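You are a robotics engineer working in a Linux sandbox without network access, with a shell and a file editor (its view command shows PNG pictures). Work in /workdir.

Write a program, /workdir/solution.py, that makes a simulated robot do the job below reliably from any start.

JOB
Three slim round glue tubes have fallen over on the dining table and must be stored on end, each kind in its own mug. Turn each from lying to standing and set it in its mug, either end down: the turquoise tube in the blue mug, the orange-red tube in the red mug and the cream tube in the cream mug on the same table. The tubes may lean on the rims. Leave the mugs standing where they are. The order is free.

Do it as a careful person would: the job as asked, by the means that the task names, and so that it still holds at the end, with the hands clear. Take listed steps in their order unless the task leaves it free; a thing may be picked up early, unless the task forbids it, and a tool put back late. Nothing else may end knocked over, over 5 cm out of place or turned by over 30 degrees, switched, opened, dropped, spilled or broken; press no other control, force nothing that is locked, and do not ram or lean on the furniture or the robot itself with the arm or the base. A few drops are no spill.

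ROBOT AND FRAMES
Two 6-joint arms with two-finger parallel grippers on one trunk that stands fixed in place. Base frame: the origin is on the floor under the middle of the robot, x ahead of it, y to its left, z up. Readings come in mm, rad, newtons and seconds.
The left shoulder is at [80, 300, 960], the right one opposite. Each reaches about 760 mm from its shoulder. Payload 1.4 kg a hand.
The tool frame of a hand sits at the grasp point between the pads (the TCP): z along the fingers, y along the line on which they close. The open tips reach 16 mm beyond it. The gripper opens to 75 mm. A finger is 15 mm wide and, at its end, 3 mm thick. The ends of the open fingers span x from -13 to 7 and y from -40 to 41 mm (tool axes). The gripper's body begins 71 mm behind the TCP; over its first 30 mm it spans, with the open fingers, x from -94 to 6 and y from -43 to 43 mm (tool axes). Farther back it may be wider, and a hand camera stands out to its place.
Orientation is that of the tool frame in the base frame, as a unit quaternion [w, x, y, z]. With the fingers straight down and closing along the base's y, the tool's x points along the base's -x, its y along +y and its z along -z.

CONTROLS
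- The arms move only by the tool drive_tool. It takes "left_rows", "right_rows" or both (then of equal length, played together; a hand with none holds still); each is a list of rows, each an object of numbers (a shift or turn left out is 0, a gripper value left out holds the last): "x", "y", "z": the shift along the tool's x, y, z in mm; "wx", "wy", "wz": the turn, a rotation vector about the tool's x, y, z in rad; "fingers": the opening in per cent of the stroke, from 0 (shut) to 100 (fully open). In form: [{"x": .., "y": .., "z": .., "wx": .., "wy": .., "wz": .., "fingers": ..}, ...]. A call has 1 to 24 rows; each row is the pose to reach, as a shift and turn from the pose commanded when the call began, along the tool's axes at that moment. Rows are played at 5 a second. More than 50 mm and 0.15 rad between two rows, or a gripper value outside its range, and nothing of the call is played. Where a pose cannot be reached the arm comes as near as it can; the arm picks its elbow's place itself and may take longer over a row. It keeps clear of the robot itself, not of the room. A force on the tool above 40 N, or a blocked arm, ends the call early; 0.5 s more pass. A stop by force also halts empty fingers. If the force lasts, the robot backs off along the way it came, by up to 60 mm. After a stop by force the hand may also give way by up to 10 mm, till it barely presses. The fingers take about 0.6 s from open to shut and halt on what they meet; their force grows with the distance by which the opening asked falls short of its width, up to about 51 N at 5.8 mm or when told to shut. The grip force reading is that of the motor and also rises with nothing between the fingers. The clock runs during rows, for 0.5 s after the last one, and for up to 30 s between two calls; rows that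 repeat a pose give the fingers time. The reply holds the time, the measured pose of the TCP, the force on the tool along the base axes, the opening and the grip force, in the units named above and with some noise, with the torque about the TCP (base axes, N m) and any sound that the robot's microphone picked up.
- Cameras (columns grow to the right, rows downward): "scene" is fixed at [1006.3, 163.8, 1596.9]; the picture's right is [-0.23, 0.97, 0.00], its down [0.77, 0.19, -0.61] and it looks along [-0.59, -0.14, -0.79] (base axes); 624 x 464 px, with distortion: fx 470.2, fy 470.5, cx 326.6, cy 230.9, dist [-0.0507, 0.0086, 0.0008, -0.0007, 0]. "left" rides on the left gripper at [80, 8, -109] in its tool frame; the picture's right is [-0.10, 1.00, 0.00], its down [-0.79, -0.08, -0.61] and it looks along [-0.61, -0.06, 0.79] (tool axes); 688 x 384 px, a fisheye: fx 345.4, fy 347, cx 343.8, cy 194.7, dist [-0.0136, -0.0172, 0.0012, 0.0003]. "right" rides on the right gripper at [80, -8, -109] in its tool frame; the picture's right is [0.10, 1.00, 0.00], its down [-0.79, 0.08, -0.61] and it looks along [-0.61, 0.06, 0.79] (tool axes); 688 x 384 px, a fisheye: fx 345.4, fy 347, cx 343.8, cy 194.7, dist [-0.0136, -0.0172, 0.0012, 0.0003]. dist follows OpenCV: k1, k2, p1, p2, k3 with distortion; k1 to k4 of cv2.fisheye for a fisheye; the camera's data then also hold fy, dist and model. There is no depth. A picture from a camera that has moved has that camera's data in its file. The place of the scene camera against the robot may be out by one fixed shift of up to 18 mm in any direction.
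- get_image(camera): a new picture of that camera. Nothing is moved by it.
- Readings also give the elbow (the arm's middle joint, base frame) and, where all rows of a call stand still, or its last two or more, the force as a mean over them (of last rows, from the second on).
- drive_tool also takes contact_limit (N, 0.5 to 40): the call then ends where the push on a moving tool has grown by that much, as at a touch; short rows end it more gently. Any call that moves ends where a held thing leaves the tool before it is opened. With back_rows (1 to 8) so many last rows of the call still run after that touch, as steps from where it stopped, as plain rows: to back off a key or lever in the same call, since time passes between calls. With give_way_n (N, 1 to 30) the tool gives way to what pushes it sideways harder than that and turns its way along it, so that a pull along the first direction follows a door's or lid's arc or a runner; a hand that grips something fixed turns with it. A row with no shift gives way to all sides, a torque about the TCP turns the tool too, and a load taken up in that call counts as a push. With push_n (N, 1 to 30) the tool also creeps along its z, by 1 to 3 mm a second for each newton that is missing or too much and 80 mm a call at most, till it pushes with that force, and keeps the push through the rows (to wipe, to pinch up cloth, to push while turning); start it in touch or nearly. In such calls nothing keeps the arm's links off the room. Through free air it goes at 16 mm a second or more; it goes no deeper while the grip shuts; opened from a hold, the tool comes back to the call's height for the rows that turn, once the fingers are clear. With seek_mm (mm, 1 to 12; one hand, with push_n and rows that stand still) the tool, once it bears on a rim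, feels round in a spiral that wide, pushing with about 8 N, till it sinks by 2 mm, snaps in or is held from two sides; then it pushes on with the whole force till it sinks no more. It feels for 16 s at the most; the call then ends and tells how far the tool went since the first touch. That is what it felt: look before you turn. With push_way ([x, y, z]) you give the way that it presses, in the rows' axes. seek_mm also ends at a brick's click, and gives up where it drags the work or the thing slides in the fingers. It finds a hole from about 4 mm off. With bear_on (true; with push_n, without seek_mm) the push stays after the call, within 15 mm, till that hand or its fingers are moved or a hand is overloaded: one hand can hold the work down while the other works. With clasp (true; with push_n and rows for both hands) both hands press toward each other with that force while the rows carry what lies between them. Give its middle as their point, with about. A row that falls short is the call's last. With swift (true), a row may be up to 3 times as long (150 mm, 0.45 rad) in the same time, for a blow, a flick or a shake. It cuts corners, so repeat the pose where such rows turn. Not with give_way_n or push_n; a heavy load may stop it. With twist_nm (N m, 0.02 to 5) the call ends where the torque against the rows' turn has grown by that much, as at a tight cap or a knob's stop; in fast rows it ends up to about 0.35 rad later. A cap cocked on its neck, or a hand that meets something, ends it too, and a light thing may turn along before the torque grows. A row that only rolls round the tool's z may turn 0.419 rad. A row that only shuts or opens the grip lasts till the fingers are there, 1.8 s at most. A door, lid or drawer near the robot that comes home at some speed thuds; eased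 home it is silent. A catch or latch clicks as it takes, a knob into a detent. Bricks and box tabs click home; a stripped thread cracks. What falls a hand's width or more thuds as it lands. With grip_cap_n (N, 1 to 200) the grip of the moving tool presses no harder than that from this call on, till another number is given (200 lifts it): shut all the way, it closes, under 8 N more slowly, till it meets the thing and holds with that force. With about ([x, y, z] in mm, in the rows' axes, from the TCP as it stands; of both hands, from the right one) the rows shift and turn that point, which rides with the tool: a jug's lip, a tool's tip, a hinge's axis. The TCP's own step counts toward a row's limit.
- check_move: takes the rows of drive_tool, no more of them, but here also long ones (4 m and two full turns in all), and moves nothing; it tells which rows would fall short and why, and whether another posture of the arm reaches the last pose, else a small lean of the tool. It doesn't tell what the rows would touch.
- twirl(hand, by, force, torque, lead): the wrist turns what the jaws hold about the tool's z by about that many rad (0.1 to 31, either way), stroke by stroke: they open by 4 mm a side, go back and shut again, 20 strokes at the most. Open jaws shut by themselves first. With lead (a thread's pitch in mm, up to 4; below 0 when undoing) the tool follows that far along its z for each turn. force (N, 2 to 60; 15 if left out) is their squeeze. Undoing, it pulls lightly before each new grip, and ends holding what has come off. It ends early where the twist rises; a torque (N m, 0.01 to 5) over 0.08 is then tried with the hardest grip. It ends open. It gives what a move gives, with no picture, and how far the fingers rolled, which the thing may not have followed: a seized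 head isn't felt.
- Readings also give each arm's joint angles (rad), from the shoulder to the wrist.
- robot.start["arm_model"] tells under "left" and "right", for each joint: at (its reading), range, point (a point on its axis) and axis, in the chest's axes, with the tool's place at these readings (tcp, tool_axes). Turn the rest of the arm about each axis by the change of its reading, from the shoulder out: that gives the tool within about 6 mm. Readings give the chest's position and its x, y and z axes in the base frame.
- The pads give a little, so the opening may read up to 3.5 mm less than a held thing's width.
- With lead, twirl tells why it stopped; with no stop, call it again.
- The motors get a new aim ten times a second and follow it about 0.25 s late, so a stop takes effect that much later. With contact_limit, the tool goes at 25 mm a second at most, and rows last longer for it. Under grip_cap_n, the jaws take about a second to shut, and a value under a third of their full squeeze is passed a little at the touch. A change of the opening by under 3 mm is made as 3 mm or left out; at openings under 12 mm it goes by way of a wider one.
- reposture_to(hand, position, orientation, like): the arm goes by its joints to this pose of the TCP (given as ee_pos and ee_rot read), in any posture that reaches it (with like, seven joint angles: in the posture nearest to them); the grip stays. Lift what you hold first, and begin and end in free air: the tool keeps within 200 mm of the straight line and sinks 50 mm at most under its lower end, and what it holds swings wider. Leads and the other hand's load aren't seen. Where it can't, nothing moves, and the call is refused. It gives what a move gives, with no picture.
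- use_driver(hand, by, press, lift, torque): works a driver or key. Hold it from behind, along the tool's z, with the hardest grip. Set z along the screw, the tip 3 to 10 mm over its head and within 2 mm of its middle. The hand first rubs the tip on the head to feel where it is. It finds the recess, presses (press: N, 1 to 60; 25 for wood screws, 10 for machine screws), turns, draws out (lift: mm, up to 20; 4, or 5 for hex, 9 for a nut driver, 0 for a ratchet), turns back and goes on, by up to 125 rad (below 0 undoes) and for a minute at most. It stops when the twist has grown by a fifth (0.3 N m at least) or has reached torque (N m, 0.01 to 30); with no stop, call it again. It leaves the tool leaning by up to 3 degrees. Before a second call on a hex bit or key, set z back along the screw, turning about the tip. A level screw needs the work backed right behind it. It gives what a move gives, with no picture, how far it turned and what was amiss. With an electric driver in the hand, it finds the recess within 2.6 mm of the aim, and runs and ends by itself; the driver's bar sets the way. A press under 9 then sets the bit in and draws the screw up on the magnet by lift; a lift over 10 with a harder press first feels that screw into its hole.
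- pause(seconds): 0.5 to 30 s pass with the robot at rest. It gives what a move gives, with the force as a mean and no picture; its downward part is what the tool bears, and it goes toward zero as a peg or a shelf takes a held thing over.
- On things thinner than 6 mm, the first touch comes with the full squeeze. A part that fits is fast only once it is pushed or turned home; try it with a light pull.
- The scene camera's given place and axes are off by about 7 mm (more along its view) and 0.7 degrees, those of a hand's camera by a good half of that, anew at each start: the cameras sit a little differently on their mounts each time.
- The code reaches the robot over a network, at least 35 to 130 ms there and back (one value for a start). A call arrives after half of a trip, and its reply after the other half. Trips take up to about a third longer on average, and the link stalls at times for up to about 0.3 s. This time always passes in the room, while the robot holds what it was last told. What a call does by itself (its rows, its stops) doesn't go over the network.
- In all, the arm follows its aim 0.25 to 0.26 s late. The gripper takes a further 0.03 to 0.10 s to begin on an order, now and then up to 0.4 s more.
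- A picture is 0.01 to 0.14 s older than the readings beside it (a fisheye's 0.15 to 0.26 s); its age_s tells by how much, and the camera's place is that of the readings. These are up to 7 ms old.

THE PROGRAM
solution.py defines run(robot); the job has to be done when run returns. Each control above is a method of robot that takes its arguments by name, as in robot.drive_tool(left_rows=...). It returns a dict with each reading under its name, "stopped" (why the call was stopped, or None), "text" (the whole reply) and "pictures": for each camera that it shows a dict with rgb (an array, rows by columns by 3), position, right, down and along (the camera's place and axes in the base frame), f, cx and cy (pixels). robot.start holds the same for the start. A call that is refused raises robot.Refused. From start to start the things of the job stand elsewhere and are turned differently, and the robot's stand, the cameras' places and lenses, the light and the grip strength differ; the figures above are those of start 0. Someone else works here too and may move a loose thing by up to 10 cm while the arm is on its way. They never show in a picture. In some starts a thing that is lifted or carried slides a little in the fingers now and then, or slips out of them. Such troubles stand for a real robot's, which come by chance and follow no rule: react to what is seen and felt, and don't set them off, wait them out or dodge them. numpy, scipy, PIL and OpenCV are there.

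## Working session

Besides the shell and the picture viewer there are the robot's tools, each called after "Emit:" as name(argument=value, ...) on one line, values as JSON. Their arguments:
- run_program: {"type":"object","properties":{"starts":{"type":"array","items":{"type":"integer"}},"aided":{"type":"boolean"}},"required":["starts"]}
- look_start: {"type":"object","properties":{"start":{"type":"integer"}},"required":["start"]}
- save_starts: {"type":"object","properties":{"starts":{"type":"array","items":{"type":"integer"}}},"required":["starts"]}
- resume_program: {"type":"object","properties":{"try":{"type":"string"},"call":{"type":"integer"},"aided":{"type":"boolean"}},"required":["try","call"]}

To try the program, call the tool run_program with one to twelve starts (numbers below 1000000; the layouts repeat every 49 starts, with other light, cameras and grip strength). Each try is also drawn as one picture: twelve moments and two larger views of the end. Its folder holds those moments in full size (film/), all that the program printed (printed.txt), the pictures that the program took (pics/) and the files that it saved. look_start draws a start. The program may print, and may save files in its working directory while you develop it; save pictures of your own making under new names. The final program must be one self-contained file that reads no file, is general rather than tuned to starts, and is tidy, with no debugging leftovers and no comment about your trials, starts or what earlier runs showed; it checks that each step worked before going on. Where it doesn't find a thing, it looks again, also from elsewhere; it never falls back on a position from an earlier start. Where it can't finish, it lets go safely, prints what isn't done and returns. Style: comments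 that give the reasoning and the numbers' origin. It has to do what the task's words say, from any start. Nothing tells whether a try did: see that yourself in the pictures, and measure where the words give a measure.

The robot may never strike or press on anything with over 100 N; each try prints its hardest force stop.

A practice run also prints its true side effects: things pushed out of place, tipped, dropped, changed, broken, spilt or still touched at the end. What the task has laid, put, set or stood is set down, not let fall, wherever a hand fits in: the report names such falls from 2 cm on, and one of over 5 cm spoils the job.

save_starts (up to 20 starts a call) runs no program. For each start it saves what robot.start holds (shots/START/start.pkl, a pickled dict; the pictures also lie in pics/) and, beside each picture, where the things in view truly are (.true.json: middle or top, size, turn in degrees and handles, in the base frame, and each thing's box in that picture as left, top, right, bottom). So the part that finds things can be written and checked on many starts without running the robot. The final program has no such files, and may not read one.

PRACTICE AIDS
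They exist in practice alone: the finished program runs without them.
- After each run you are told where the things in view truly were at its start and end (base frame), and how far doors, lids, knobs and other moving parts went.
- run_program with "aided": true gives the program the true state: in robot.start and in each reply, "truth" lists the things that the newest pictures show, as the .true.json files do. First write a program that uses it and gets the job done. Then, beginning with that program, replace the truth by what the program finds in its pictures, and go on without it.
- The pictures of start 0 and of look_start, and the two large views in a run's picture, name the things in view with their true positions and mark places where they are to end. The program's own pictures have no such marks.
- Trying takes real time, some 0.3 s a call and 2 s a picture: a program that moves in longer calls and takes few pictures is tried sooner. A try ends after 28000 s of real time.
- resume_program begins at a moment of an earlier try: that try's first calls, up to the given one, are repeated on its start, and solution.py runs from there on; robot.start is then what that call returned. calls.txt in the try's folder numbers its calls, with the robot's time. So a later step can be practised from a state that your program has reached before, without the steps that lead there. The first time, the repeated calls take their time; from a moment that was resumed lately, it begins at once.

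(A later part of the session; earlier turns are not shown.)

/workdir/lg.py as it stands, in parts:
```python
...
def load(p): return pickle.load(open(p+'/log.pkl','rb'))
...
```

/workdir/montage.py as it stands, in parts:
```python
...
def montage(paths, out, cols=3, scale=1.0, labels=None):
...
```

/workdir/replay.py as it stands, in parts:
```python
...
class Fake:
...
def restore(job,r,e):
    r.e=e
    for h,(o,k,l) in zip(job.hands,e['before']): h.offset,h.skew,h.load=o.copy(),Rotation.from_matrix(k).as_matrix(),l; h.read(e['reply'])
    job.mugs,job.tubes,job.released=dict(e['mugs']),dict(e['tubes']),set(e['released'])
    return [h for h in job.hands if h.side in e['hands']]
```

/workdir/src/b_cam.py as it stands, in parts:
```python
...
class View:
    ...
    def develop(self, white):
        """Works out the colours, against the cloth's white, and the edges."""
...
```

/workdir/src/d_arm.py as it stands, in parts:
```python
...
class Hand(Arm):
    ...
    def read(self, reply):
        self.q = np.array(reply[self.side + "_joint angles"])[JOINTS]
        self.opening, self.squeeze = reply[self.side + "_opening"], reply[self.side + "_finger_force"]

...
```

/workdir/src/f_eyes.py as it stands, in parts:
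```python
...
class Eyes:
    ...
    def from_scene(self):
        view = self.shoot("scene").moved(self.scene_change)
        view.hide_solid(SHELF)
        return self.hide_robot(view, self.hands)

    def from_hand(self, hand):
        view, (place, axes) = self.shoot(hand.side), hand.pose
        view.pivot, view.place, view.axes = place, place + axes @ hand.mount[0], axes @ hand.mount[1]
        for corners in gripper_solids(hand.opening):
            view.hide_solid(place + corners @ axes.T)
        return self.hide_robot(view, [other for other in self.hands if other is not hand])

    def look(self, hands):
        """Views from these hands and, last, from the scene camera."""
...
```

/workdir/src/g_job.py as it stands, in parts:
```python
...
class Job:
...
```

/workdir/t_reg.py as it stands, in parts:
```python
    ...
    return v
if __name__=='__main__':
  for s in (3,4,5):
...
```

```bash
cd /workdir && cat src/e_plan.py src/f_eyes.py
```

```text
# A grip is the tube as the tool sees it: its centre, and its direction from the end that is to
# be on top. The long part lies on the camera's side, so that it hangs straight down once
# the wrist has pitched up. A hand that leans back as it grips still points down a little then.
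LEAN_BACK = np.radians(np.arange(-10, 31, 5))
# 85 mm of the tube go into the mug; gripped 30 mm from its top, the fingers stay 25 mm over the rim.
INSET = 30.0
APPROACH = 60.0  # From this height over its grip the hand's camera takes the last look at a tube.
OVER = RIM + 60.0  # Height of the TCP at which the hand comes to a tube, with all of it over the rims.
HOVER = RIM + 30.0 - MUG_FLOOR  # How far over its seat the tube waits: its foot 30 mm over the rim.
AMPLE, ENOUGH = 20.0, 7.0  # Room to spare in mm, to things and to the joints' limits.


def grip(lean, inset):
    way = np.stack([np.cos(lean), np.zeros_like(lean), np.sin(lean)], -1)
    # With the fingertips on the table, the tube's axis lies 3 mm beyond the TCP.
    return (TUBE_LENGTH / 2 - inset)[..., None] * way + 3 * np.cross(way, [0, 1, 0]), way


def holding(load, tube, side):
    """Pose of the tool that has its load just so, and closes along side."""
    axes = frame(tube[1], side) @ frame(load[1], np.array([0.0, 1.0, 0.0])).swapaxes(-1, -2)
    return tube[0] - rotate(axes, load[0]), axes


def at_table(load, poses):
    """Pose of the tool at a tube that lies at (x, y, heading)."""
    tube = lying(poses)
    return holding(load, tube, np.cross(tube[1], UP))


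def at_mug(load, middle, bearing, lean):
    """Poses of the tool with the tube seated in the mug and hovering over it.

    The hand points along bearing. The foot may lean away from it, which saves reach; it then
    enters at the middle of the rim and drifts off by half the lean, to keep clear of both walls.
    """
    out = heading(bearing)
    way = np.sin(lean)[..., None] * out - np.cos(lean)[..., None] * UP
    drift = np.tan(lean)[..., None] * out * (RIM - MUG_FLOOR) / 2
    seat = MUG_FLOOR + TUBE_RADIUS * np.sin(lean)[..., None]
    foot = np.append(middle[:2], 0) + seat * UP
    place, axes = holding(load, (foot - TUBE_LENGTH / 2 * way, way), np.cross(UP, out))
    return place + drift, place + HOVER * UP, axes


def rate_table(hand, load, poses, room):
    """Room to spare for taking up or laying down a tube there."""
    place, axes = at_table(load, poses)
    (low, low_ease), (high, high_ease) = (hand.solve(place + rise * UP, axes) for rise in (0, APPROACH))
    top = hand.raised(high, OVER)
    gaps = [room.gap(hand.balls(q, OPEN)) for q in (low, high, top)]
    return np.minimum(np.min([low_ease, high_ease, hand.ease(top)] + gaps, 0), AMPLE)


def plan_seat(hand, load, middle, room, stay=0.0):
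    """Room to spare, bearing and lean of the best way to stand the load in a mug."""
    offset, lean = (a.ravel() for a in np.meshgrid(np.radians(np.arange(-60, 61, 10)), np.radians([0, 5, 10, 15])))
    bearing = np.arctan2(*(middle[:2] - hand.points[0, :2])[::-1]) + offset
    seated, hovering, axes = at_mug([part[..., None, :] for part in load], middle, bearing, lean)
    (low, low_ease), (high, high_ease) = (hand.solve(place, axes) for place in (seated, hovering))
    gaps = [room.gap(hand.balls(q, OPEN), TABLE) for q in (low, (low + high) / 2, high)]
    # A leaning tube leaves less play in the mug.
    play = (MUG_BORE - TUBE_RADIUS / np.cos(lean) - np.tan(lean) * (RIM - MUG_FLOOR) / 2) * 1.2
    spare = np.minimum(np.min([low_ease, high_ease] + gaps, 0), np.minimum(play, AMPLE))
    best = (spare - 2 * np.abs(offset) - 10 * lean - stay * norm(high - hand.q)).argmax(-1)
    return np.take_along_axis(spare, best[..., None], -1)[..., 0], bearing[best], lean[best]


def plan_grip(hand, poses, middle, room):
    """For a tube at each of these poses: room to spare all through its job, its heading and the lean back."""
    loads = grip(LEAN_BACK, np.array(INSET))
    seat = plan_seat(hand, loads, middle, room)[0]
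    ways = poses[:, None, None] + np.array([0, np.pi])[:, None, None] * [0, 0, 1]
    table = rate_table(hand, loads, ways, room)
    spare = np.minimum(table, seat).reshape(len(poses), -1)
    liking = 0.1 * (table + seat) - 2 * np.abs(LEAN_BACK - np.radians(15))
    best = (spare + liking.reshape(spare.shape)).argmax(1)
    end, lean = np.unravel_index(best, table.shape[1:])
    return spare[np.arange(len(poses)), best], poses[:, 2] + np.pi * end, LEAN_BACK[lean]


def plan_shift(hands, pose, middle, room, bare):
    """How to lay a tube where it can be gripped for its mug: room to spare, hand, grip, from and to.

    Bare holds points that are known to be on the table; so is then all between them.
    """
    spots = grid(20, TABLE)[:, :2]
    spots = spots[(Delaunay(bare).find_simplex(spots) >= 0) & (norm(spots - pose[:2]) < 250)]
    angles = [np.full(len(spots), pose[2])] + [np.arctan2(*(spots - h.points[0, :2]).T[::-1]) for h in hands]
    goals = np.vstack([np.column_stack([spots, angle]) for angle in angles])
    goals = goals[room.gap(tube_balls(lying(goals))) > AMPLE]
    if not len(goals):
        return None
    later = np.max([plan_grip(hand, goals, middle, room)[0] for hand in hands], 0)
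    order = np.argsort(0.02 * norm(goals[:, :2] - pose[:2]) - later)[:20]
    goals, later = np.vstack([goals[order], goals[order] + [0, 0, np.pi]]), np.tile(later[order], 2)
    lean, inset = (a.ravel() for a in np.meshgrid(np.radians([-20, -10, 0, 10]), [75.0, 55.0, 95.0, 35.0, 115.0]))
    loads, plans = grip(lean, inset), []
    for hand in hands:
        there = np.minimum(rate_table(hand, loads, goals[:, None], room), later[:, None])
        for start in (pose, pose + [0, 0, np.pi]):
            spare = np.minimum(there, rate_table(hand, loads, start, room))
            liking = (spare - 0.02 * norm(goals[:, None, :2] - pose[:2]) - 0.05 * np.abs(inset - 75)
                      - 3 * np.abs(lean) + np.cos(goals[:, 2:] - start[2]))
            i, k = np.unravel_index(liking.argmax(), liking.shape)
            plans.append((liking[i, k], spare[i, k], hand, (loads[0][k], loads[1][k]), start, goals[i]))
    return max(plans, key=lambda plan: plan[0])[1:]


def plan_watch(hand, spot, room):
    """A posture, clear of the room, from which the hand's camera has a good view of this spot."""
    # The fingers fill the lower half of the picture: the spot is to lie 14 degrees over its middle.
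    aim = hand.mount[1] @ unit(np.array([0, -0.25, 1]))

    def score(q):
        place, axes = hand.posed(q)[:2]
        ray = spot - place - rotate(axes, hand.mount[0])
        sight = spot - np.linspace(0.15, 0.9, 6)[:, None] * ray[:, None]
        # From 40 cm and 45 degrees it sees into a mug, the tube over it, and enough of the cloth.
        faults = [norm(unit(ray) - rotate(axes, aim)) / 0.08, (norm(ray) - 400) / 100,
                  (unit(ray)[:, 2] + 0.7) / 0.12, axes[:, 2, 1] / 0.3, norm(q - hand.q) / 2,
                  np.maximum(60 - room.gap(hand.balls(q, OPEN), RIM), 0) / 8, np.maximum(AMPLE - hand.ease(q), 0) / 5,
                  np.maximum(-room.gap(np.pad(sight, ((0, 0), (0, 0), (0, 1)), constant_values=15)), 0) / 15]
        return -np.square(faults).sum(0)

    return climb(score, hand.q, [0.5, 0.4, 0.4, 0.5, 0.5, 0.5], 16, 200)[0]


def gripper_solids(opening):
    """Corners of the fingers and the rail in the tool frame, 4 mm too wide for the camera's loose seat."""
    tip = list(itertools.product((-17, 11), (-4, 7), (20,)))
    root = list(itertools.product((-96, 12), (-4, 31), (-51, -75)))
    finger = np.array(tip + root) + [0, opening / 2, 0]
    return [finger, finger * [1, -1, 1], np.array(list(itertools.product((-98, 10), (-60, 60), (-67, -95))))]


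class Eyes:
    """Takes pictures and puts them all into one frame.

    A hand's camera is some degrees off its readings and the scene camera some mm. But all of
    them see the same flat, patterned cloth: the first three pictures together set the scene
    camera right, and each later picture of a hand is matched with that first scene picture.
    """

    def __init__(self, robot, hands):
        self.robot, self.hands = robot, hands
        self.scene_change, self.reference = np.zeros(6), None

    def shoot(self, camera):
        return View(self.robot.get_image(camera=camera)["pictures"][camera])

    def hide_robot(self, view, hands):
        for hand in hands:
            balls = hand.balls(hand.q, hand.opening)
            view.hide_balls(balls[:, :3], balls[:, 3] + 4)
        return view

    def from_scene(self):
        view = self.shoot("scene").moved(self.scene_change)
        view.hide_solid(SHELF)
        return self.hide_robot(view, self.hands)

    def from_hand(self, hand):
        view, (place, axes) = self.shoot(hand.side), hand.pose
        view.pivot, view.place, view.axes = place, place + axes @ hand.mount[0], axes @ hand.mount[1]
        for corners in gripper_solids(hand.opening):
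            view.hide_solid(place + corners @ axes.T)
        return self.hide_robot(view, [other for other in self.hands if other is not hand])

    def look(self, hands):
        """Views from these hands and, last, from the scene camera."""
        # A hand's picture is a quarter of a second old, so the arms rest first.
        reply = self.robot.pause(seconds=0.5)
        for hand in self.hands:
            hand.read(reply)
        views, scene = [self.from_hand(hand) for hand in hands], self.from_scene()
        if self.reference is None:
            self.scene_change, changes = align(scene, views, scene_too=True, reaches=(70, 24, 8))
            self.reference = scene = scene.moved(self.scene_change)
            scene.pattern, scene.white = pattern_map(scene), cloth_white(scene)
        else:
            changes = align(self.reference, views)[1]
        scene.develop(carried_white(self.reference, scene))
        for i, (hand, change) in enumerate(zip(hands, changes)):
            if change is not None:
                hand.correct(change)
                # A hand that points down reads its height truly; what is off there is its camera's seat.
                hand.offset[2] = 0.0
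                views[i] = views[i].moved(change)
            views[i].develop(carried_white(self.reference, views[i]))
        return views + [scene]
```

```bash
cd /workdir && cat src/g_job.py dbg.py assist.py replay.py build.sh
```

```text
ARMS_APART = np.array([0, 0, 0, 35.0])  # The robot lets its arms come no nearer than this.
GOOD = 12.0  # With less room to spare than this, a tube is first laid where it is easier to take.


class Job:
    def __init__(self, robot):
        self.hands = [Hand(robot, "left"), Hand(robot, "right")]
        self.eyes = Eyes(robot, self.hands)
        self.mugs = {}  # Name: x, y and the heading of the handle.
        self.tubes = {}  # Name: x, y and heading of those that lie on the table.
        self.released, self.stored = set(), set()  # Tubes let go in their mugs, and those seen there.
        self.bare = np.zeros((0, 2))  # Points known to be on the table.
        self.source = None  # Where the tube in the hand was taken from.

    def other(self, hand):
        return self.hands[hand is self.hands[0]]

    def room(self, hand, skip=None):
        posts = []
        for tube, mug in MUG_OF.items():
            if mug in self.mugs:
                x, y, angle = self.mugs[mug]
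                posts.append([x, y, MUG_RADIUS, RIM])
                if np.isnan(angle):
                    posts.append([x, y, MUG_HANDLE, RIM - 8])
                else:
                    posts += [[x + r * np.cos(angle), y + r * np.sin(angle), 12, RIM - 8] for r in (50, 66)]
                if tube in self.released:
                    # Leaning as far as it can, the tube's top reaches 55 mm from the middle.
                    posts.append([x, y, 55, MUG_FLOOR + TUBE_LENGTH])
            if tube in self.tubes and tube != skip:
                posts += [[x, y, r, z + r] for x, y, z, r in tube_balls(lying(self.tubes[tube]))]
        return Room(posts, self.other(hand).body() + ARMS_APART)

    def park(self, hands):
        """Takes hands back and to the side, where they hide nothing and their cameras see the table."""
        for hand in hands:
            hand.rise()
        for hand in sorted(hands, key=lambda h: -h.pose[0][2]):
            out = heading(np.radians(-45.0 if hand.side == "left" else 45.0))
            goal = hand.solve(np.array([340, 0.93 * hand.points[0, 1], 1000]), frame(-unit(out + 0.5 * UP), np.cross(UP, out)))[0]
            if norm(goal - hand.q) > 0.15:
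                hand.travel(goal, self.room(hand))

    def watch(self, hand, spot, busy=np.zeros((0, 4))):
        """Points a free hand's camera at a spot, out of the way of these balls and of the scene camera's sight."""
        sight = spot + np.arange(150, 450, 50)[:, None] * unit(self.eyes.reference.place - spot)
        room = self.room(hand)
        wider = Room(room.posts, join(room.balls, busy + ARMS_APART, np.pad(sight, ((0, 0), (0, 1)), constant_values=-20)))
        hand.travel(plan_watch(hand, spot, wider), room)

    def update(self, views):
        """Finds the mugs and the lying tubes again, and gives the names of those that it found."""
        raise NotImplementedError

    def survey(self):
        self.park(self.hands)
        self.update(self.eyes.look(self.hands))
        for name in self.released:
            self.stored.add(name)

    def take(self, hand, name, load, pose):
        """Grips the tube that lies at this pose, and lifts it over the rims."""
        place, axes = at_table(load, pose)
        near_q = hand.solve(place + APPROACH * UP, axes)[0]
        hand.travel(hand.raised(near_q, OVER), self.room(hand))
        for last in (False, True):
            # Someone may have moved the tube, or a mug into the way.
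            found = self.update(self.eyes.look([hand]))
            if name not in found:
                raise Trouble(f"the {name} is not where it was")
            now = self.tubes[name] - [0, 0, np.pi * np.round((self.tubes[name][2] - pose[2]) / np.pi)]
            if norm((now - pose) * [1, 1, 100]) > 25 or rate_table(hand, load, now, self.room(hand, name)) < -5:
                raise Trouble(f"things have moved about the {name}")
            place, axes = at_table(load, now)
            if not last:
                hand.swing(hand.solve(place + APPROACH * UP, axes)[0])
        hand.touch_down(place, axes, 8)
        hand.fingers(0, grip_cap_n=GRIP)
        if not hand.holds():
            raise Trouble(f"the fingers did not close on the {name}")
        # The fingers have drawn the tube into their middle.
        (place, axes), (centre, way) = hand.pose, lying(now)
        hand.load = (centre - place) @ axes * [1, 0, 1], unit(way @ axes * [1, 0, 1])
        self.source = now
        del self.tubes[name]
        hand.rise()

    def lay(self, hand, pose):
        """Lays the held tube on the table."""
        place, axes = at_table(hand.load, pose)
        near_q = hand.solve(place + APPROACH * UP, axes)[0]
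        hand.travel(hand.raised(near_q, OVER), self.room(hand))
        self.update(self.eyes.look([hand]))
        place, axes = at_table(hand.load, pose)
        hand.swing(hand.solve(place + APPROACH * UP, axes)[0])
        hand.touch_down(place, axes, 12)
        self.let_go(hand)

    def let_go(self, hand):
        hand.load = None
        hand.fingers(100)
        hand.rise()

    def stand(self, hand, name):
        """Turns the held tube upright over its mug, centres it there by sight, and sets it down."""
        mug, watcher, looked = MUG_OF[name], self.other(hand), False
        for _ in range(7):
            room = self.room(hand)
            spare, bearing, lean = plan_seat(hand, hand.load, self.mugs[mug], room, stay=5.0 * looked)
            if spare < -5:
                raise Trouble(f"the {mug} can't be reached with this grip")
            seated, hovering, axes = at_mug(hand.load, self.mugs[mug], bearing, lean)
            place, own = hand.pose
            foot = hand.load[0] + TUBE_LENGTH / 2 * hand.load[1]
            if looked and norm((hovering + axes @ foot - place - own @ foot)[:2]) < 6 and norm(turn_between(own, axes)) < 0.06:
                break
            hand.travel(hand.solve(hovering, axes)[0], room)
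            hand.settle(hovering, axes)
            looked = self.sight_load(hand, name)
        else:
            raise Trouble(f"the {name} could not be centred over its mug")
        hand.touch_down(seated, axes, 12)
        self.sight_load(hand, name)
        self.released.add(name)
        self.let_go(hand)

    def sight_load(self, hand, name):
        raise NotImplementedError

    def store(self, hand, name, lean, pose):
        load, middle, room = grip(lean, np.array(INSET)), self.mugs[MUG_OF[name]], self.room(hand, name)
        _, bearing, tilt = plan_seat(hand, load, middle, room)
        seated, hovering, axes = at_mug(load, middle, bearing, tilt)
        place, own = at_table(load, pose)
        q = hand.solve(np.array([place, place + 130 * UP, hovering, seated]), np.array([own, own, axes, axes]))[0]
        busy = hand.balls(np.vstack([q, (q[1] + q[2]) / 2]), OPEN).reshape(-1, 4)
        self.watch(self.other(hand), np.append(middle[:2], RIM + 20), busy[busy[:, 3] > 18])
        self.take(hand, name, load, pose)
        self.stand(hand, name)

    def step(self):
        """Stores one tube, or lays it where it can be taken for that. False if nothing can be done."""
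        def reach(name):
            return min(norm(self.mugs[MUG_OF[name]][:2] - hand.points[0, :2]) for hand in self.hands)

        # The farthest mug first: then no hand has to reach past a standing tube.
        names = sorted((name for name in self.tubes if MUG_OF[name] in self.mugs), key=reach, reverse=True)
        for least, name in itertools.product((ENOUGH, 0.0), names):
            pose, middle = self.tubes[name], self.mugs[MUG_OF[name]]
            plans = [[hand] + [part[0] for part in plan_grip(hand, pose[None], middle, self.room(hand, name))]
                     for hand in self.hands]
            hand, spare, angle, lean = max(plans, key=lambda p: p[1] - 0.01 * norm(middle[:2] - p[0].points[0, :2]))
            if spare < GOOD:
                shift = plan_shift(self.hands, pose, middle, Room(self.room(hand, name).posts), self.bare)
                if shift and shift[0] > max(spare + 4, least):
                    _, hand, load, start, goal = shift
                    self.take(hand, name, load, start)
                    self.lay(hand, goal)
                    self.tubes[name] = goal
                    return True
            if spare >= least:
                self.store(hand, name, lean, np.append(pose[:2], angle))
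                return True
        return False

    def clear_hands(self):
        """After trouble: a tube that is still held goes back where it was, and the fingers open."""
        for hand in self.hands:
            if hand.load:
                hand.rise()
                self.park([self.other(hand)])
                self.lay(hand, self.source)
            elif hand.opening < OPEN - 5:
                self.let_go(hand)


GRIP = 30.0


def run(robot):
    job = Job(robot)
    for _ in range(20):
        try:
            job.clear_hands()
            job.survey()
            if not job.step():
                break
        except Trouble as trouble:
            print(f"Trouble: {trouble}.")
    for name, mug in MUG_OF.items():
        if name not in job.stored:
            print(f"Not done: the {name} was not seen to stand in the {mug}.")


# ---------------- debugging wrapper (not part of the final program) ----------------
import pickle, time, traceback
np.set_printoptions(precision=1, suppress=True, linewidth=200)
LOG = []
STATE = {}
TN = list(MUG_OF); MN = list(MUG_OF.values())


class Spy:
    def __init__(s, robot):
        s.r = robot; s.start = robot.start; s.Refused = robot.Refused; s.n = 0; s.t = 0; s.pics = {}; s.truth = None; s.moves = []
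    def drive_tool(s, **k):
        s.n += 1
        d = s.r.drive_tool(**k); s.t = d['time']; side = 'left' if 'left_rows' in k else 'right'
        s.moves.append((s.n, side, k, {a: b for a, b in d.items() if a not in ('pictures',)}))
        if d['stopped']: print('  STOP', s.n, d['stopped'][:70], d[side + '_opening'], end=' ')
        if 'out of reach' in d['text']: t = d['text']; print('  REACH', s.n, t[t.index('out of reach') + 45:][:70], end='')
        return d
    def pause(s, **k):
        s.n += 1; d = s.r.pause(**k); s.t = d['time']; s.last = {a: b for a, b in d.items() if a != 'pictures'}; return d
    def get_image(s, camera):
        s.n += 1; d = s.r.get_image(camera=camera)
        s.pics[camera] = (s.n, {a: b for a, b in d['pictures'][camera].items() if a != 'rgb'})
        if camera == 'scene' and 'truth' in d: s.truth = d['truth']
        return d


def true_things(truth):
    if not truth: return None
    T = [t for t in truth if t['name'] == 'glue tube']; M = [t for t in truth if t['name'] == 'mug']
    if len(T) != 3 or len(M) != 3: return None
    o = {}
    for n, t in zip(TN, T):
        y, a = np.radians([t['yaw'], t['tilt']])
        o[n] = (np.array(t['centre']), np.array([np.sin(y) * np.sin(a), -np.cos(y) * np.sin(a), np.cos(a)]))
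    for n, t in zip(MN, M):
        y = np.radians(t['yaw']); o[n] = np.r_[np.array(t['centre'][:2]) - 19.5 * heading(y)[:2], y]
    return o


_look = Eyes.look
def look(self, hands, *a, **k):
    spy = self.robot; spy.pics = {}
    before = [(h.offset.copy(), h.skew.copy(), h.load) for h in self.hands]
    job = STATE['job']
    views = _look(self, hands, *a, **k)
    tt = true_things(spy.truth)
    if tt: STATE['true'] = tt
    LOG.append(dict(tag=[f.name for f in traceback.extract_stack()[-5:-1]], pics=spy.pics, reply=spy.last, hands=[h.side for h in hands], before=before,
                    after=[(h.offset.copy(), h.skew.copy()) for h in self.hands], true=tt, truth=spy.truth, n=spy.n, name=STATE.get('name'),
                    mugs=dict(job.mugs), tubes=dict(job.tubes), released=set(job.released)))
    return views
Eyes.look = look


def traced(cls, name, show=lambda *a: ''):
    f = getattr(cls, name)
    def g(self, *a, **k):
        spy = STATE['spy']
        if name in ('take', 'stand'): STATE['name'] = a[1]
        print(('\n' if name == 'take' else ' | ') + f'{name} #{spy.n}', show(*a), end='')
        return f(self, *a, **k)
    setattr(cls, name, g)
traced(Job, 'take', lambda h, n, load, pose: f'{h.side[0]} {n[:4]} a{np.degrees(np.arcsin(load[1][2])):.0f} {pose[0]:.0f},{pose[1]:.0f}')
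traced(Job, 'lay', lambda h, pose: f'{pose[0]:.0f},{pose[1]:.0f}')
traced(Job, 'stand')

_td = Hand.touch_down
def td(self, place, axes, beyond):
    o = _td(self, place, axes, beyond); print(f'  td{(self.pose[0] - place)[2]:+.0f}', end=''); return o
Hand.touch_down = td

_init = Job.__init__
def init(self, robot):
    _init(self, robot); STATE['job'] = self
Job.__init__ = init

_run = run
def run(robot):
    spy = STATE['spy'] = Spy(robot); t0 = time.process_time()
    try:
        _run(spy)
    finally:
        pickle.dump(dict(log=LOG, moves=spy.moves, start={a: b for a, b in robot.start.items() if a != 'pictures'},
                         start_pics={c: {a: b for a, b in p.items() if a != 'rgb'} for c, p in robot.start['pictures'].items()}), open('log.pkl', 'wb'))
        print(f'\nend #{spy.n} t{spy.t:.0f} cpu {time.process_time() - t0:.0f}')


def update(self, views):
    tt = STATE['true']; found = set()
    for n in MN: self.mugs[n] = tt[n]; found.add(n)
    for n in TN:
        c, u = tt[n]
        if c[2] < 780: self.tubes[n] = np.r_[c[:2], np.arctan2(u[1], u[0])]; found.add(n); self.released.discard(n); self.stored.discard(n)
        else: self.tubes.pop(n, None)
    if not len(self.bare):
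        self.bare = np.vstack([tube_balls(tt[n])[:, :2] for n in TN] + [tt[n][None, :2] for n in MN] + [tt[TN[2]][0][None, :2] + [-60, -50]])
    return found
Job.update = update

def sight_load(self, hand, name):
    self.update(self.eyes.look([self.other(hand)]))
    STATE['spy'].get_image(hand.side); LOG[-1]['pics'] = STATE['spy'].pics
    place, axes = hand.pose; c, u = STATE['true'][name]
    e = c - place - axes @ hand.load[0]
    print(f' e{norm(e):.0f}', end='')
    hand.correct(np.r_[e, 0, 0, 0])
    return True
Job.sight_load = sight_load
import pickle,glob,cv2,os
for f in ('a_head','b_cam','c_find','d_arm','e_plan','f_eyes','g_job'): exec(open(f'/workdir/src/{f}.py').read())
np.set_printoptions(precision=1,suppress=True,linewidth=200)
TN = list(MUG_OF); MN = list(MUG_OF.values())
class Fake:
    def __init__(s,run):
        s.run=run; s.D=pickle.load(open(run+'/log.pkl','rb')); s.start=dict(s.D['start'])
        s.start['pictures']={c:dict(p,rgb=s.rgb(0,c)) for c,p in s.D['start_pics'].items()}
    def rgb(s,n,c): return cv2.imread(f'{s.run}/pics/{n:03d}_{c}.png')[...,::-1]
    def pause(s,**k): return s.e['reply']
    def get_image(s,camera):
        n,p=s.e['pics'][camera]; return {'pictures':{camera:dict(p,rgb=s.rgb(n,camera))}}
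def restore(job,r,e):
    r.e=e
    for h,(o,k,l) in zip(job.hands,e['before']): h.offset,h.skew,h.load=o.copy(),Rotation.from_matrix(k).as_matrix(),l; h.read(e['reply'])
    job.mugs,job.tubes,job.released=dict(e['mugs']),dict(e['tubes']),set(e['released'])
    return [h for h in job.hands if h.side in e['hands']]
#!/bin/sh
# usage: build.sh [extra files appended for practice]
cd /workdir && cat src/[a-g]_*.py "$@" > solution.py && python -c "import solution"
```

```bash
cd /workdir && ls runs && cat t_find.py viz.py montage.py && ls runs/010_start2 runs/010_start2/pics | head -80 && cat t_plan.py
```

```text
004_start3
005_start3
005_start4
005_start5
006_start11
007_start11
008_start0
008_start3
009_start1
009_start11
009_start17
009_start2
009_start4
009_start5
009_start6
009_start9
010_start13
010_start14
010_start18
010_start2
010_start21
010_start33
010_start34
010_start46
010_start47
010_start6
for f in ('a_head','b_cam','c_find'): exec(open(f'src/{f}.py').read())
import pickle,time,sys
from feas import truth
np.set_printoptions(precision=2,suppress=True,linewidth=200)
cal=pickle.load(open('cal.pkl','rb'))
TN=['turquoise tube','orange-red tube','cream tube']; MN=['blue mug','red mug','cream mug']
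R={}
for s in range(49):
    d=pickle.load(open(f'shots/{s}/start.pkl','rb')); v=View(d['pictures']['scene']).moved(cal[s][0]); T,M=truth(s)
    v.develop(cloth_white(v))
    for k in range(3):
        for name,fn,c in((TN[k],search_lying,T[k][0]),(MN[k],search_mug,M[k][0])):
            t=time.time(); f=fn(v,name); t=time.time()-t
            e=[norm(p[:2]-c[:2]) for _,p in f]
            good=[(a,p) for (a,p),x in zip(f,e) if x<15]; bad=[a for (a,p),x in zip(f,e) if x>60]
            g=good[0][0] if good else -1; b=max(bad+[0])
            R.setdefault(name,[]).append((g,b,e[0],t,*(f[0][1][:2]-c[:2])))
            if g<b+0.12 or e[0]>10: print(s,name,[(round(a,2),(p[:2]-c[:2]).round()) for a,p in f[:3]])
for n in R:
    A=np.array(R[n]); print(n,'true',np.percentile(A[:,0],[0,10,50]),'false',np.percentile(A[:,1],[50,90,100]),'err',np.percentile(A[:,2],[50,90,100]),'t',A[:,3].mean().round(2),np.median(A[:,4:],0))
import numpy as np, cv2
def crop(v,c,size=100,k=3,draws=(),img=None):
    u=v.project(np.array(c,float)); o=u-size/2
    src=np.clip(v.rgb[...,::-1],0,255).astype(np.uint8) if img is None else img
    im=cv2.warpAffine(src,np.array([[k,0,-o[0]*k],[0,k,-o[1]*k]],float),(int(size*k),int(size*k)),flags=cv2.INTER_CUBIC)
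    for P,col in draws:
        for p in (v.project(P).reshape(-1,2)-o)*k: cv2.circle(im,(int(round(p[0])),int(round(p[1]))),1,col,-1)
    return im
def edgeimg(v):
    e=v.edges; h=(np.arctan2(e[...,1],e[...,0])/2/np.pi%1*180).astype(np.uint8); m=np.clip(np.hypot(e[...,0],e[...,1])*255,0,255).astype(np.uint8)
    return cv2.cvtColor(np.dstack([h,np.full_like(h,255),m]),cv2.COLOR_HSV2BGR)
def tube_pts(v,c,u):
    c=np.array(c,float); s=np.cross(u,c-v.place); s/=np.linalg.norm(s); f=np.cross(u,s); a=np.linspace(0,2*np.pi,14)[:,None]
    return np.vstack([c+np.linspace(-75,75,12)[:,None]*u+g*14*s for g in(1,-1)]+[c+g*75*u+14*(np.cos(a)*s+np.sin(a)*f) for g in (1,-1)])
def mug_pts(m):
    a=np.linspace(0,2*np.pi,30)[:,None]; r=np.hstack([np.cos(a),np.sin(a),0*a])
    return np.vstack([np.r_[m[:2],854]+R*r for R in (35,39)]+[np.r_[m[:2],760]+39*r[::2]])
def grey(x): return cv2.cvtColor(np.clip(x*255,0,255).astype(np.uint8),cv2.COLOR_GRAY2BGR)
import sys, cv2, numpy as np
def montage(paths, out, cols=3, scale=1.0, labels=None):
    ims=[cv2.imread(p) if isinstance(p,str) else p for p in paths]
    h=max(i.shape[0] for i in ims); w=max(i.shape[1] for i in ims)
    rows=(len(ims)+cols-1)//cols
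    M=np.zeros((rows*h,cols*w,3),np.uint8)
    for k,i in enumerate(ims):
        i=i.copy()
        if labels: cv2.putText(i,str(labels[k]),(5,20),0,0.7,(0,255,255),2)
        M[k//cols*h:k//cols*h+i.shape[0],k%cols*w:k%cols*w+i.shape[1]]=i
    if scale!=1: M=cv2.resize(M,None,fx=scale,fy=scale,interpolation=cv2.INTER_AREA)
    cv2.imwrite(out,M)
runs/010_start2:
calls.txt
film
film.png
log.pkl
pics
printed.txt
solution.py

runs/010_start2/pics:
000_left.json
000_left.png
000_right.json
000_right.png
000_scene.json
000_scene.png
005_left.json
005_left.png
006_right.json
006_right.png
007_scene.json
007_scene.png
011_right.json
011_right.png
012_scene.json
012_scene.png
015_right.json
015_right.png
016_scene.json
016_scene.png
028_right.json
028_right.png
029_scene.json
029_scene.png
047_left.json
047_left.png
048_right.json
048_right.png
049_scene.json
049_scene.png
055_right.json
055_right.png
056_scene.json
056_scene.png
059_right.json
059_right.png
060_scene.json
060_scene.png
079_left.json
079_left.png
080_right.json
080_right.png
081_scene.json
081_scene.png
089_right.json
089_right.png
090_scene.json
090_scene.png
093_right.json
093_right.png
094_scene.json
094_scene.png
111_left.json
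111_left.png
112_scene.json
112_scene.png
113_right.json
113_right.png
123_left.json
123_left.png
124_scene.json
124_scene.png
125_right.json
125_right.png
136_left.json
136_left.png
137_right.json
137_right.png
138_scene.json
138_scene.png
for f in ('a_head','b_cam','c_find','d_arm','e_plan'): exec(open(f'src/{f}.py').read())
import pickle,time,sys
from feas import truth
np.set_printoptions(precision=1,suppress=True,linewidth=200)
class Rb: pass
def posts(T,M,stored,skip):
    P=[]
    for k,(m,a) in enumerate(M):
        P.append([*m[:2],39,RIM]); P+=[[*(m+r*heading(np.array(a)))[:2],12,846] for r in (50,66)]
        if k in stored: P.append([*m[:2],55,920])
    for k,t in enumerate(T):
        if k not in stored and k!=skip: P+=[[*b[:2],15,788] for b in tube_balls(t)]
    return P
for s in range(49):
    r=Rb(); r.start=pickle.load(open(f'shots/{s}/start.pkl','rb')); H=[Hand(r,x) for x in('left','right')]; T,M=truth(s)
    stored=set(); out=[]; t0=time.time()
    order=sorted(range(3),key=lambda k:-min(norm(M[k][0][:2]-h.points[0,:2]) for h in H))
    for k in order:
        room=Room(posts(T,M,stored,k)); pose=np.r_[T[k][0][:2],np.arctan2(T[k][1][1],T[k][1][0])]
        res=[(*[x[0] for x in plan_grip(h,pose[None],M[k][0],room)],h) for h in H]
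        sp,hd,lean,h=max(res,key=lambda x:x[0])
        _,b,l=plan_seat(h,grip(np.array(lean),np.array(INSET)),M[k][0],room)
        o=f"{'TRC'[k]} {h.side[0]} {sp:4.0f} a{np.degrees(lean):3.0f} l{np.degrees(l):3.0f}"
        if sp<12:
            bare=np.vstack([tube_balls(t)[:,:2] for t in T]+[T[2][0][None,:2]+[-60,-50]]+[m[0][None,:2] for m in M])
            p=plan_shift(H,pose,M[k][0],room,bare); o+=f" SHIFT {p[0]:.0f} {p[1].side[0]} {p[2][0]} {p[3]}->{p[4]}"
        out.append(o); stored.add(k)
    print(s,' | '.join(out),f'{time.time()-t0:.1f}')
```

```bash
cd /workdir && python - <<'E'
from montage import montage
import glob
fs=sorted(glob.glob('runs/010_start33/pics/*.png'))[3:]
print(len(fs),[f.split('/')[-1] for f in fs])
montage(fs[:12],'v/a.png',cols=3,scale=0.9,labels=[f.split('/')[-1] for f in fs])
E
```

```text
67 ['005_left.png', '006_right.png', '007_scene.png', '011_left.png', '012_scene.png', '015_left.png', '016_scene.png', '021_left.png', '022_right.png', '023_scene.png', '027_left.png', '028_scene.png', '031_left.png', '032_scene.png', '046_left.png', '047_scene.png', '062_left.png', '063_right.png', '064_scene.png', '070_left.png', '071_scene.png', '074_left.png', '075_scene.png', '092_right.png', '093_scene.png', '094_left.png', '099_right.png', '100_scene.png', '101_left.png', '113_right.png', '114_scene.png', '115_left.png', '126_left.png', '127_right.png', '128_scene.png', '133_left.png', '134_scene.png', '137_left.png', '138_scene.png', '155_right.png', '156_scene.png', '157_left.png', '162_right.png', '163_scene.png', '164_left.png', '176_right.png', '177_scene.png', '178_left.png', '187_left.png', '188_right.png', '189_scene.png', '196_right.png', '197_scene.png', '200_right.png', '201_scene.png', '216_left.png', '217_scene.png', '218_right.png',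 '221_left.png', '222_scene.png', '223_right.png', '233_left.png', '234_scene.png', '235_right.png', '244_left.png', '245_right.png', '246_scene.png']
```

View /workdir/v/a.png

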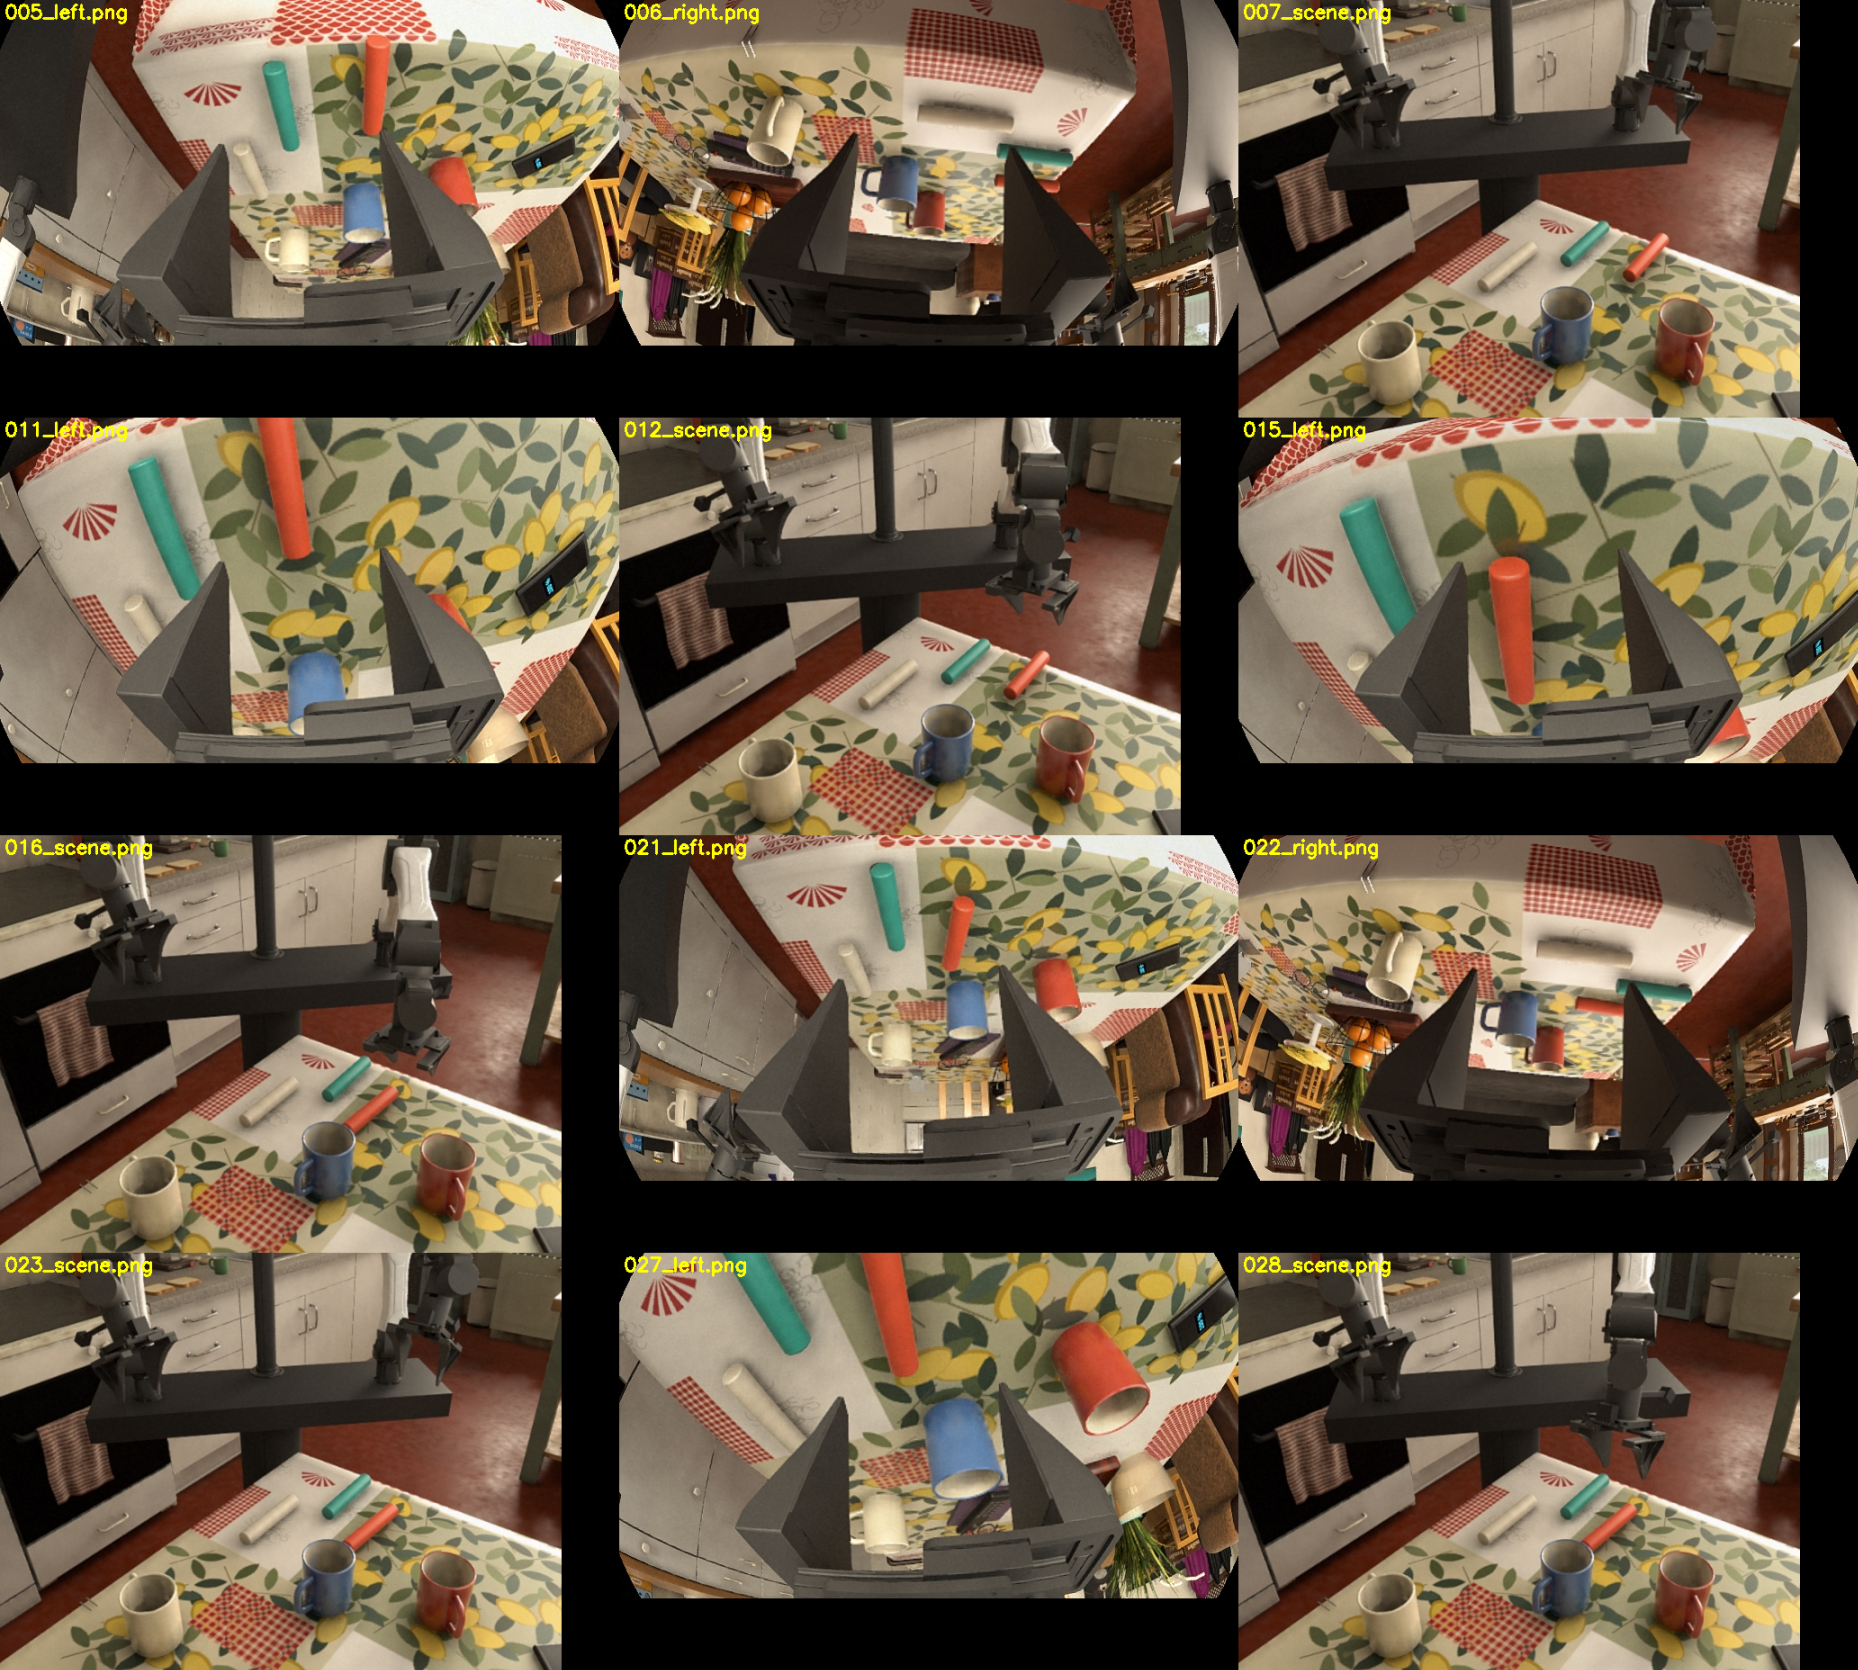

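```bash
cd /workdir && cat > ds.py <<'E'
"""Offline data set: logged looks with registered camera poses cached."""
from replay import *
import sys
def cached(run):
    f=run+'/reg.pkl'
    if os.path.exists(f): return pickle.load(open(f,'rb'))
    r=Fake(run); job=Job(r); out=[]
    for e in r.D['log']:
        hands=restore(job,r,e); vs=job.eyes.look(hands)
        out.append(dict(poses=[(v.place,v.axes,v.white) for v in vs],hands=[(h.offset.copy(),h.skew.copy()) for h in job.hands]))
    o=dict(looks=out,scene_change=job.eyes.scene_change); pickle.dump(o,open(f,'wb')); return o
def looks(run,pick=lambda e,i:True):
    C=cached(run); r=Fake(run); job=Job(r); job.eyes.scene_change=C['scene_change']
    for i,(e,c) in enumerate(zip(r.D['log'],C['looks'])):
        if not e['true'] or not pick(e,i): continue
        hands=restore(job,r,e)
        vs=[job.eyes.from_hand(h) for h in hands]+[job.eyes.from_scene()]
        for v,(p,a,w) in zip(vs,c['poses']): v.place,v.axes=p,a; v.develop(w)
        for h,(o,k) in zip(job.hands,c['hands']): h.offset,h.skew=o,k
        yield i,e,job,vs
RUNS=sorted(glob.glob('/workdir/runs/010_*'))+sorted(glob.glob('/workdir/runs/009_*'))+sorted(glob.glob('/workdir/runs/008_*'))
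if __name__=='__main__':
    for run in RUNS[int(sys.argv[1])::2]:
        try: print(run,len(cached(run)['looks']),flush=True)
        except Exception as x: print(run,'fail',repr(x))
E
export OMP_NUM_THREADS=1 OPENBLAS_NUM_THREADS=1; time (python ds.py 0 & python ds.py 1; wait)
```

```text
/workdir/runs/010_start13 fail TypeError("'NoneType' object is not subscriptable")
/workdir/runs/010_start18 fail TypeError("'NoneType' object is not subscriptable")
/workdir/runs/010_start21 fail TypeError("'NoneType' object is not subscriptable")
/workdir/runs/010_start34 fail TypeError("'NoneType' object is not subscriptable")
/workdir/runs/010_start47 fail TypeError("'NoneType' object is not subscriptable")
/workdir/runs/009_start1 fail TypeError("'NoneType' object is not subscriptable")
/workdir/runs/009_start17 fail TypeError("'NoneType' object is not subscriptable")
/workdir/runs/009_start4 fail TypeError("'NoneType' object is not subscriptable")
/workdir/runs/009_start6 fail TypeError("'NoneType' object is not subscriptable")
/workdir/runs/008_start0 fail TypeError("'NoneType' object is not subscriptable")
/workdir/runs/010_start14 fail TypeError("'NoneType' object is not subscriptable")
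/workdir/runs/010_start2 fail TypeError("'NoneType' object is not subscriptable")
/workdir/runs/010_start33 fail TypeError("'NoneType' object is not subscriptable")
/workdir/runs/010_start46 fail TypeError("'NoneType' object is not subscriptable")
/workdir/runs/010_start6 fail TypeError("'NoneType' object is not subscriptable")
/workdir/runs/009_start11 fail TypeError("'NoneType' object is not subscriptable")
/workdir/runs/009_start2 fail TypeError("'NoneType' object is not subscriptable")
/workdir/runs/009_start5 fail TypeError("'NoneType' object is not subscriptable")
/workdir/runs/009_start9 fail TypeError("'NoneType' object is not subscriptable")
/workdir/runs/008_start3 fail TypeError("'NoneType' object is not subscriptable")[ WARN:0@0.353] global loadsave.cpp:275 findDecoder imread_('/workdir/runs/010_start13/pics/004_left.png'): can't open/read file: check file path/integrity
[ WARN:0@0.382] global loadsave.cpp:275 findDecoder imread_('/workdir/runs/010_start14/pics/004_left.png'): can't open/read file: check file path/integrity
[ WARN:0@0.406] global loadsave.cpp:275 findDecoder imread_('/workdir/runs/010_start18/pics/004_left.png'): can't open/read file: check file path/integrity
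[ WARN:0@0.443] global loadsave.cpp:275 findDecoder imread_('/workdir/runs/010_start2/pics/004_left.png'): can't open/read file: check file path/integrity
[ WARN:0@0.466] global loadsave.cpp:275 findDecoder imread_('/workdir/runs/010_start21/pics/004_left.png'): can't open/read file: check file path/integrity
[ WARN:0@0.497] global loadsave.cpp:275 findDecoder imread_('/workdir/runs/010_start33/pics/004_left.png'): can't open/read file: check file path/integrity
[ WARN:0@0.531] global loadsave.cpp:275 findDecoder imread_('/workdir/runs/010_start34/pics/004_left.png'): can't open/read file: check file path/integrity
[ WARN:0@0.553] global loadsave.cpp:275 findDecoder imread_('/workdir/runs/010_start46/pics/004_left.png'): can't open/read file: check file path/integrity
[ WARN:0@0.585] global loadsave.cpp:275 findDecoder imread_('/workdir/runs/010_start47/pics/004_left.png'): can't open/read file: check file path/integrity
[ WARN:0@0.606] global loadsave.cpp:275 findDecoder imread_('/workdir/runs/010_start6/pics/004_left.png'): can't open/read file: check file path/integrity
[ WARN:0@0.645] global loadsave.cpp:275 findDecoder imread_('/workdir/runs/009_start1/pics/004_left.png'): can't open/read file: check file path/integrity
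[ WARN:0@0.666] global loadsave.cpp:275 findDecoder imread_('/workdir/runs/009_start11/pics/004_left.png'): can't open/read file: check file path/integrity
[ WARN:0@0.705] global loadsave.cpp:275 findDecoder imread_('/workdir/runs/009_start17/pics/004_left.png'): can't open/read file: check file path/integrity
[ WARN:0@0.722] global loadsave.cpp:275 findDecoder imread_('/workdir/runs/009_start2/pics/004_left.png'): can't open/read file: check file path/integrity
[ WARN:0@0.767] global loadsave.cpp:275 findDecoder imread_('/workdir/runs/009_start4/pics/004_left.png'): can't open/read file: check file path/integrity
[ WARN:0@0.784] global loadsave.cpp:275 findDecoder imread_('/workdir/runs/009_start5/pics/004_left.png'): can't open/read file: check file path/integrity
[ WARN:0@0.826] global loadsave.cpp:275 findDecoder imread_('/workdir/runs/009_start6/pics/004_left.png'): can't open/read file: check file path/integrity
[ WARN:0@0.848] global loadsave.cpp:275 findDecoder imread_('/workdir/runs/009_start9/pics/004_left.png'): can't open/read file: check file path/integrity
[ WARN:0@0.878] global loadsave.cpp:275 findDecoder imread_('/workdir/runs/008_start0/pics/004_left.png'): can't open/read file: check file path/integrity
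[ WARN:0@0.899] global loadsave.cpp:275 findDecoder imread_('/workdir/runs/008_start3/pics/004_left.png'): can't open/read file: check file path/integrity

real	0m1.113s
user	0m1.848s
sys	0m0.247s
```

```bash
cd /workdir && python - <<'E'
import pickle,glob,os
for run in ['runs/010_start33','runs/009_start1']:
    D=pickle.load(open(run+'/log.pkl','rb'))
    ns=sorted((n,c) for e in D['log'] for c,(n,p) in e['pics'].items())
    fs=sorted(os.path.basename(f)[:-4] for f in glob.glob(run+'/pics/*.png'))[3:]
    print(len(ns),len(fs),[(a,b) for a,b in zip(ns,fs)][::6])
E
head -12 runs/010_start33/calls.txt | cut -c1-200
```

```text
67 67 [((4, 'left'), '005_left'), ((14, 'scene'), '016_scene'), ((27, 'left'), '031_left'), ((56, 'scene'), '064_scene'), ((81, 'scene'), '093_scene'), ((101, 'scene'), '114_scene'), ((118, 'scene'), '134_scene'), ((144, 'right'), '162_right'), ((167, 'left'), '187_left'), ((180, 'scene'), '201_scene'), ((201, 'right'), '223_right'), ((223, 'scene'), '246_scene')]
71 71 [((4, 'left'), '005_left'), ((14, 'scene'), '016_scene'), ((28, 'right'), '032_right'), ((48, 'scene'), '054_scene'), ((73, 'scene'), '084_scene'), ((96, 'left'), '110_left'), ((116, 'left'), '132_left'), ((127, 'scene'), '144_scene'), ((149, 'right'), '168_right'), ((170, 'scene'), '190_scene'), ((192, 'scene'), '213_scene'), ((210, 'scene'), '231_scene')]
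1 2.8 s drive_tool
2 5.6 s drive_tool
3 6.7 s pause
4 6.7 s get_image
5 6.8 s get_image
6 6.9 s get_image
7 13.5 s drive_tool
8 14.6 s pause
9 14.6 s get_image
10 14.7 s get_image
11 16.7 s drive_tool
12 17.7 s pause
```

```bash
cd /workdir && python - <<'E'
s=open('replay.py').read()
s=s.replace("""        s.start['pictures']=""","""        ns=sorted(n for e in s.D['log'] for c,(n,p) in e['pics'].items()); fs=sorted(int(os.path.basename(f).split('_')[0]) for f in glob.glob(run+'/pics/*.png'))[3:]
        s.num=dict(zip(ns,fs)); s.num[0]=0
        s.start['pictures']=""").replace("{n:03d}","{s.num[n]:03d}")
open('replay.py','w').write(s)
E
export OMP_NUM_THREADS=1 OPENBLAS_NUM_THREADS=1; time (python ds.py 0 & python ds.py 1; wait)
```

```text
/workdir/runs/010_start13 19
/workdir/runs/010_start14 23
/workdir/runs/010_start18 19
/workdir/runs/010_start2 28
/workdir/runs/010_start21 22
/workdir/runs/010_start33 26
/workdir/runs/010_start34 27
/workdir/runs/010_start46 23
/workdir/runs/010_start47 26
/workdir/runs/010_start6 22
/workdir/runs/009_start1 27
/workdir/runs/009_start11 20
/workdir/runs/009_start2 25
/workdir/runs/009_start17 32
/workdir/runs/009_start5 21
/workdir/runs/009_start4 24
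/workdir/runs/009_start9 27
/workdir/runs/009_start6 21
/workdir/runs/008_start3 20
/workdir/runs/008_start0 24
real	2m51.227s
user	5m25.191s
sys	0m2.383s
```

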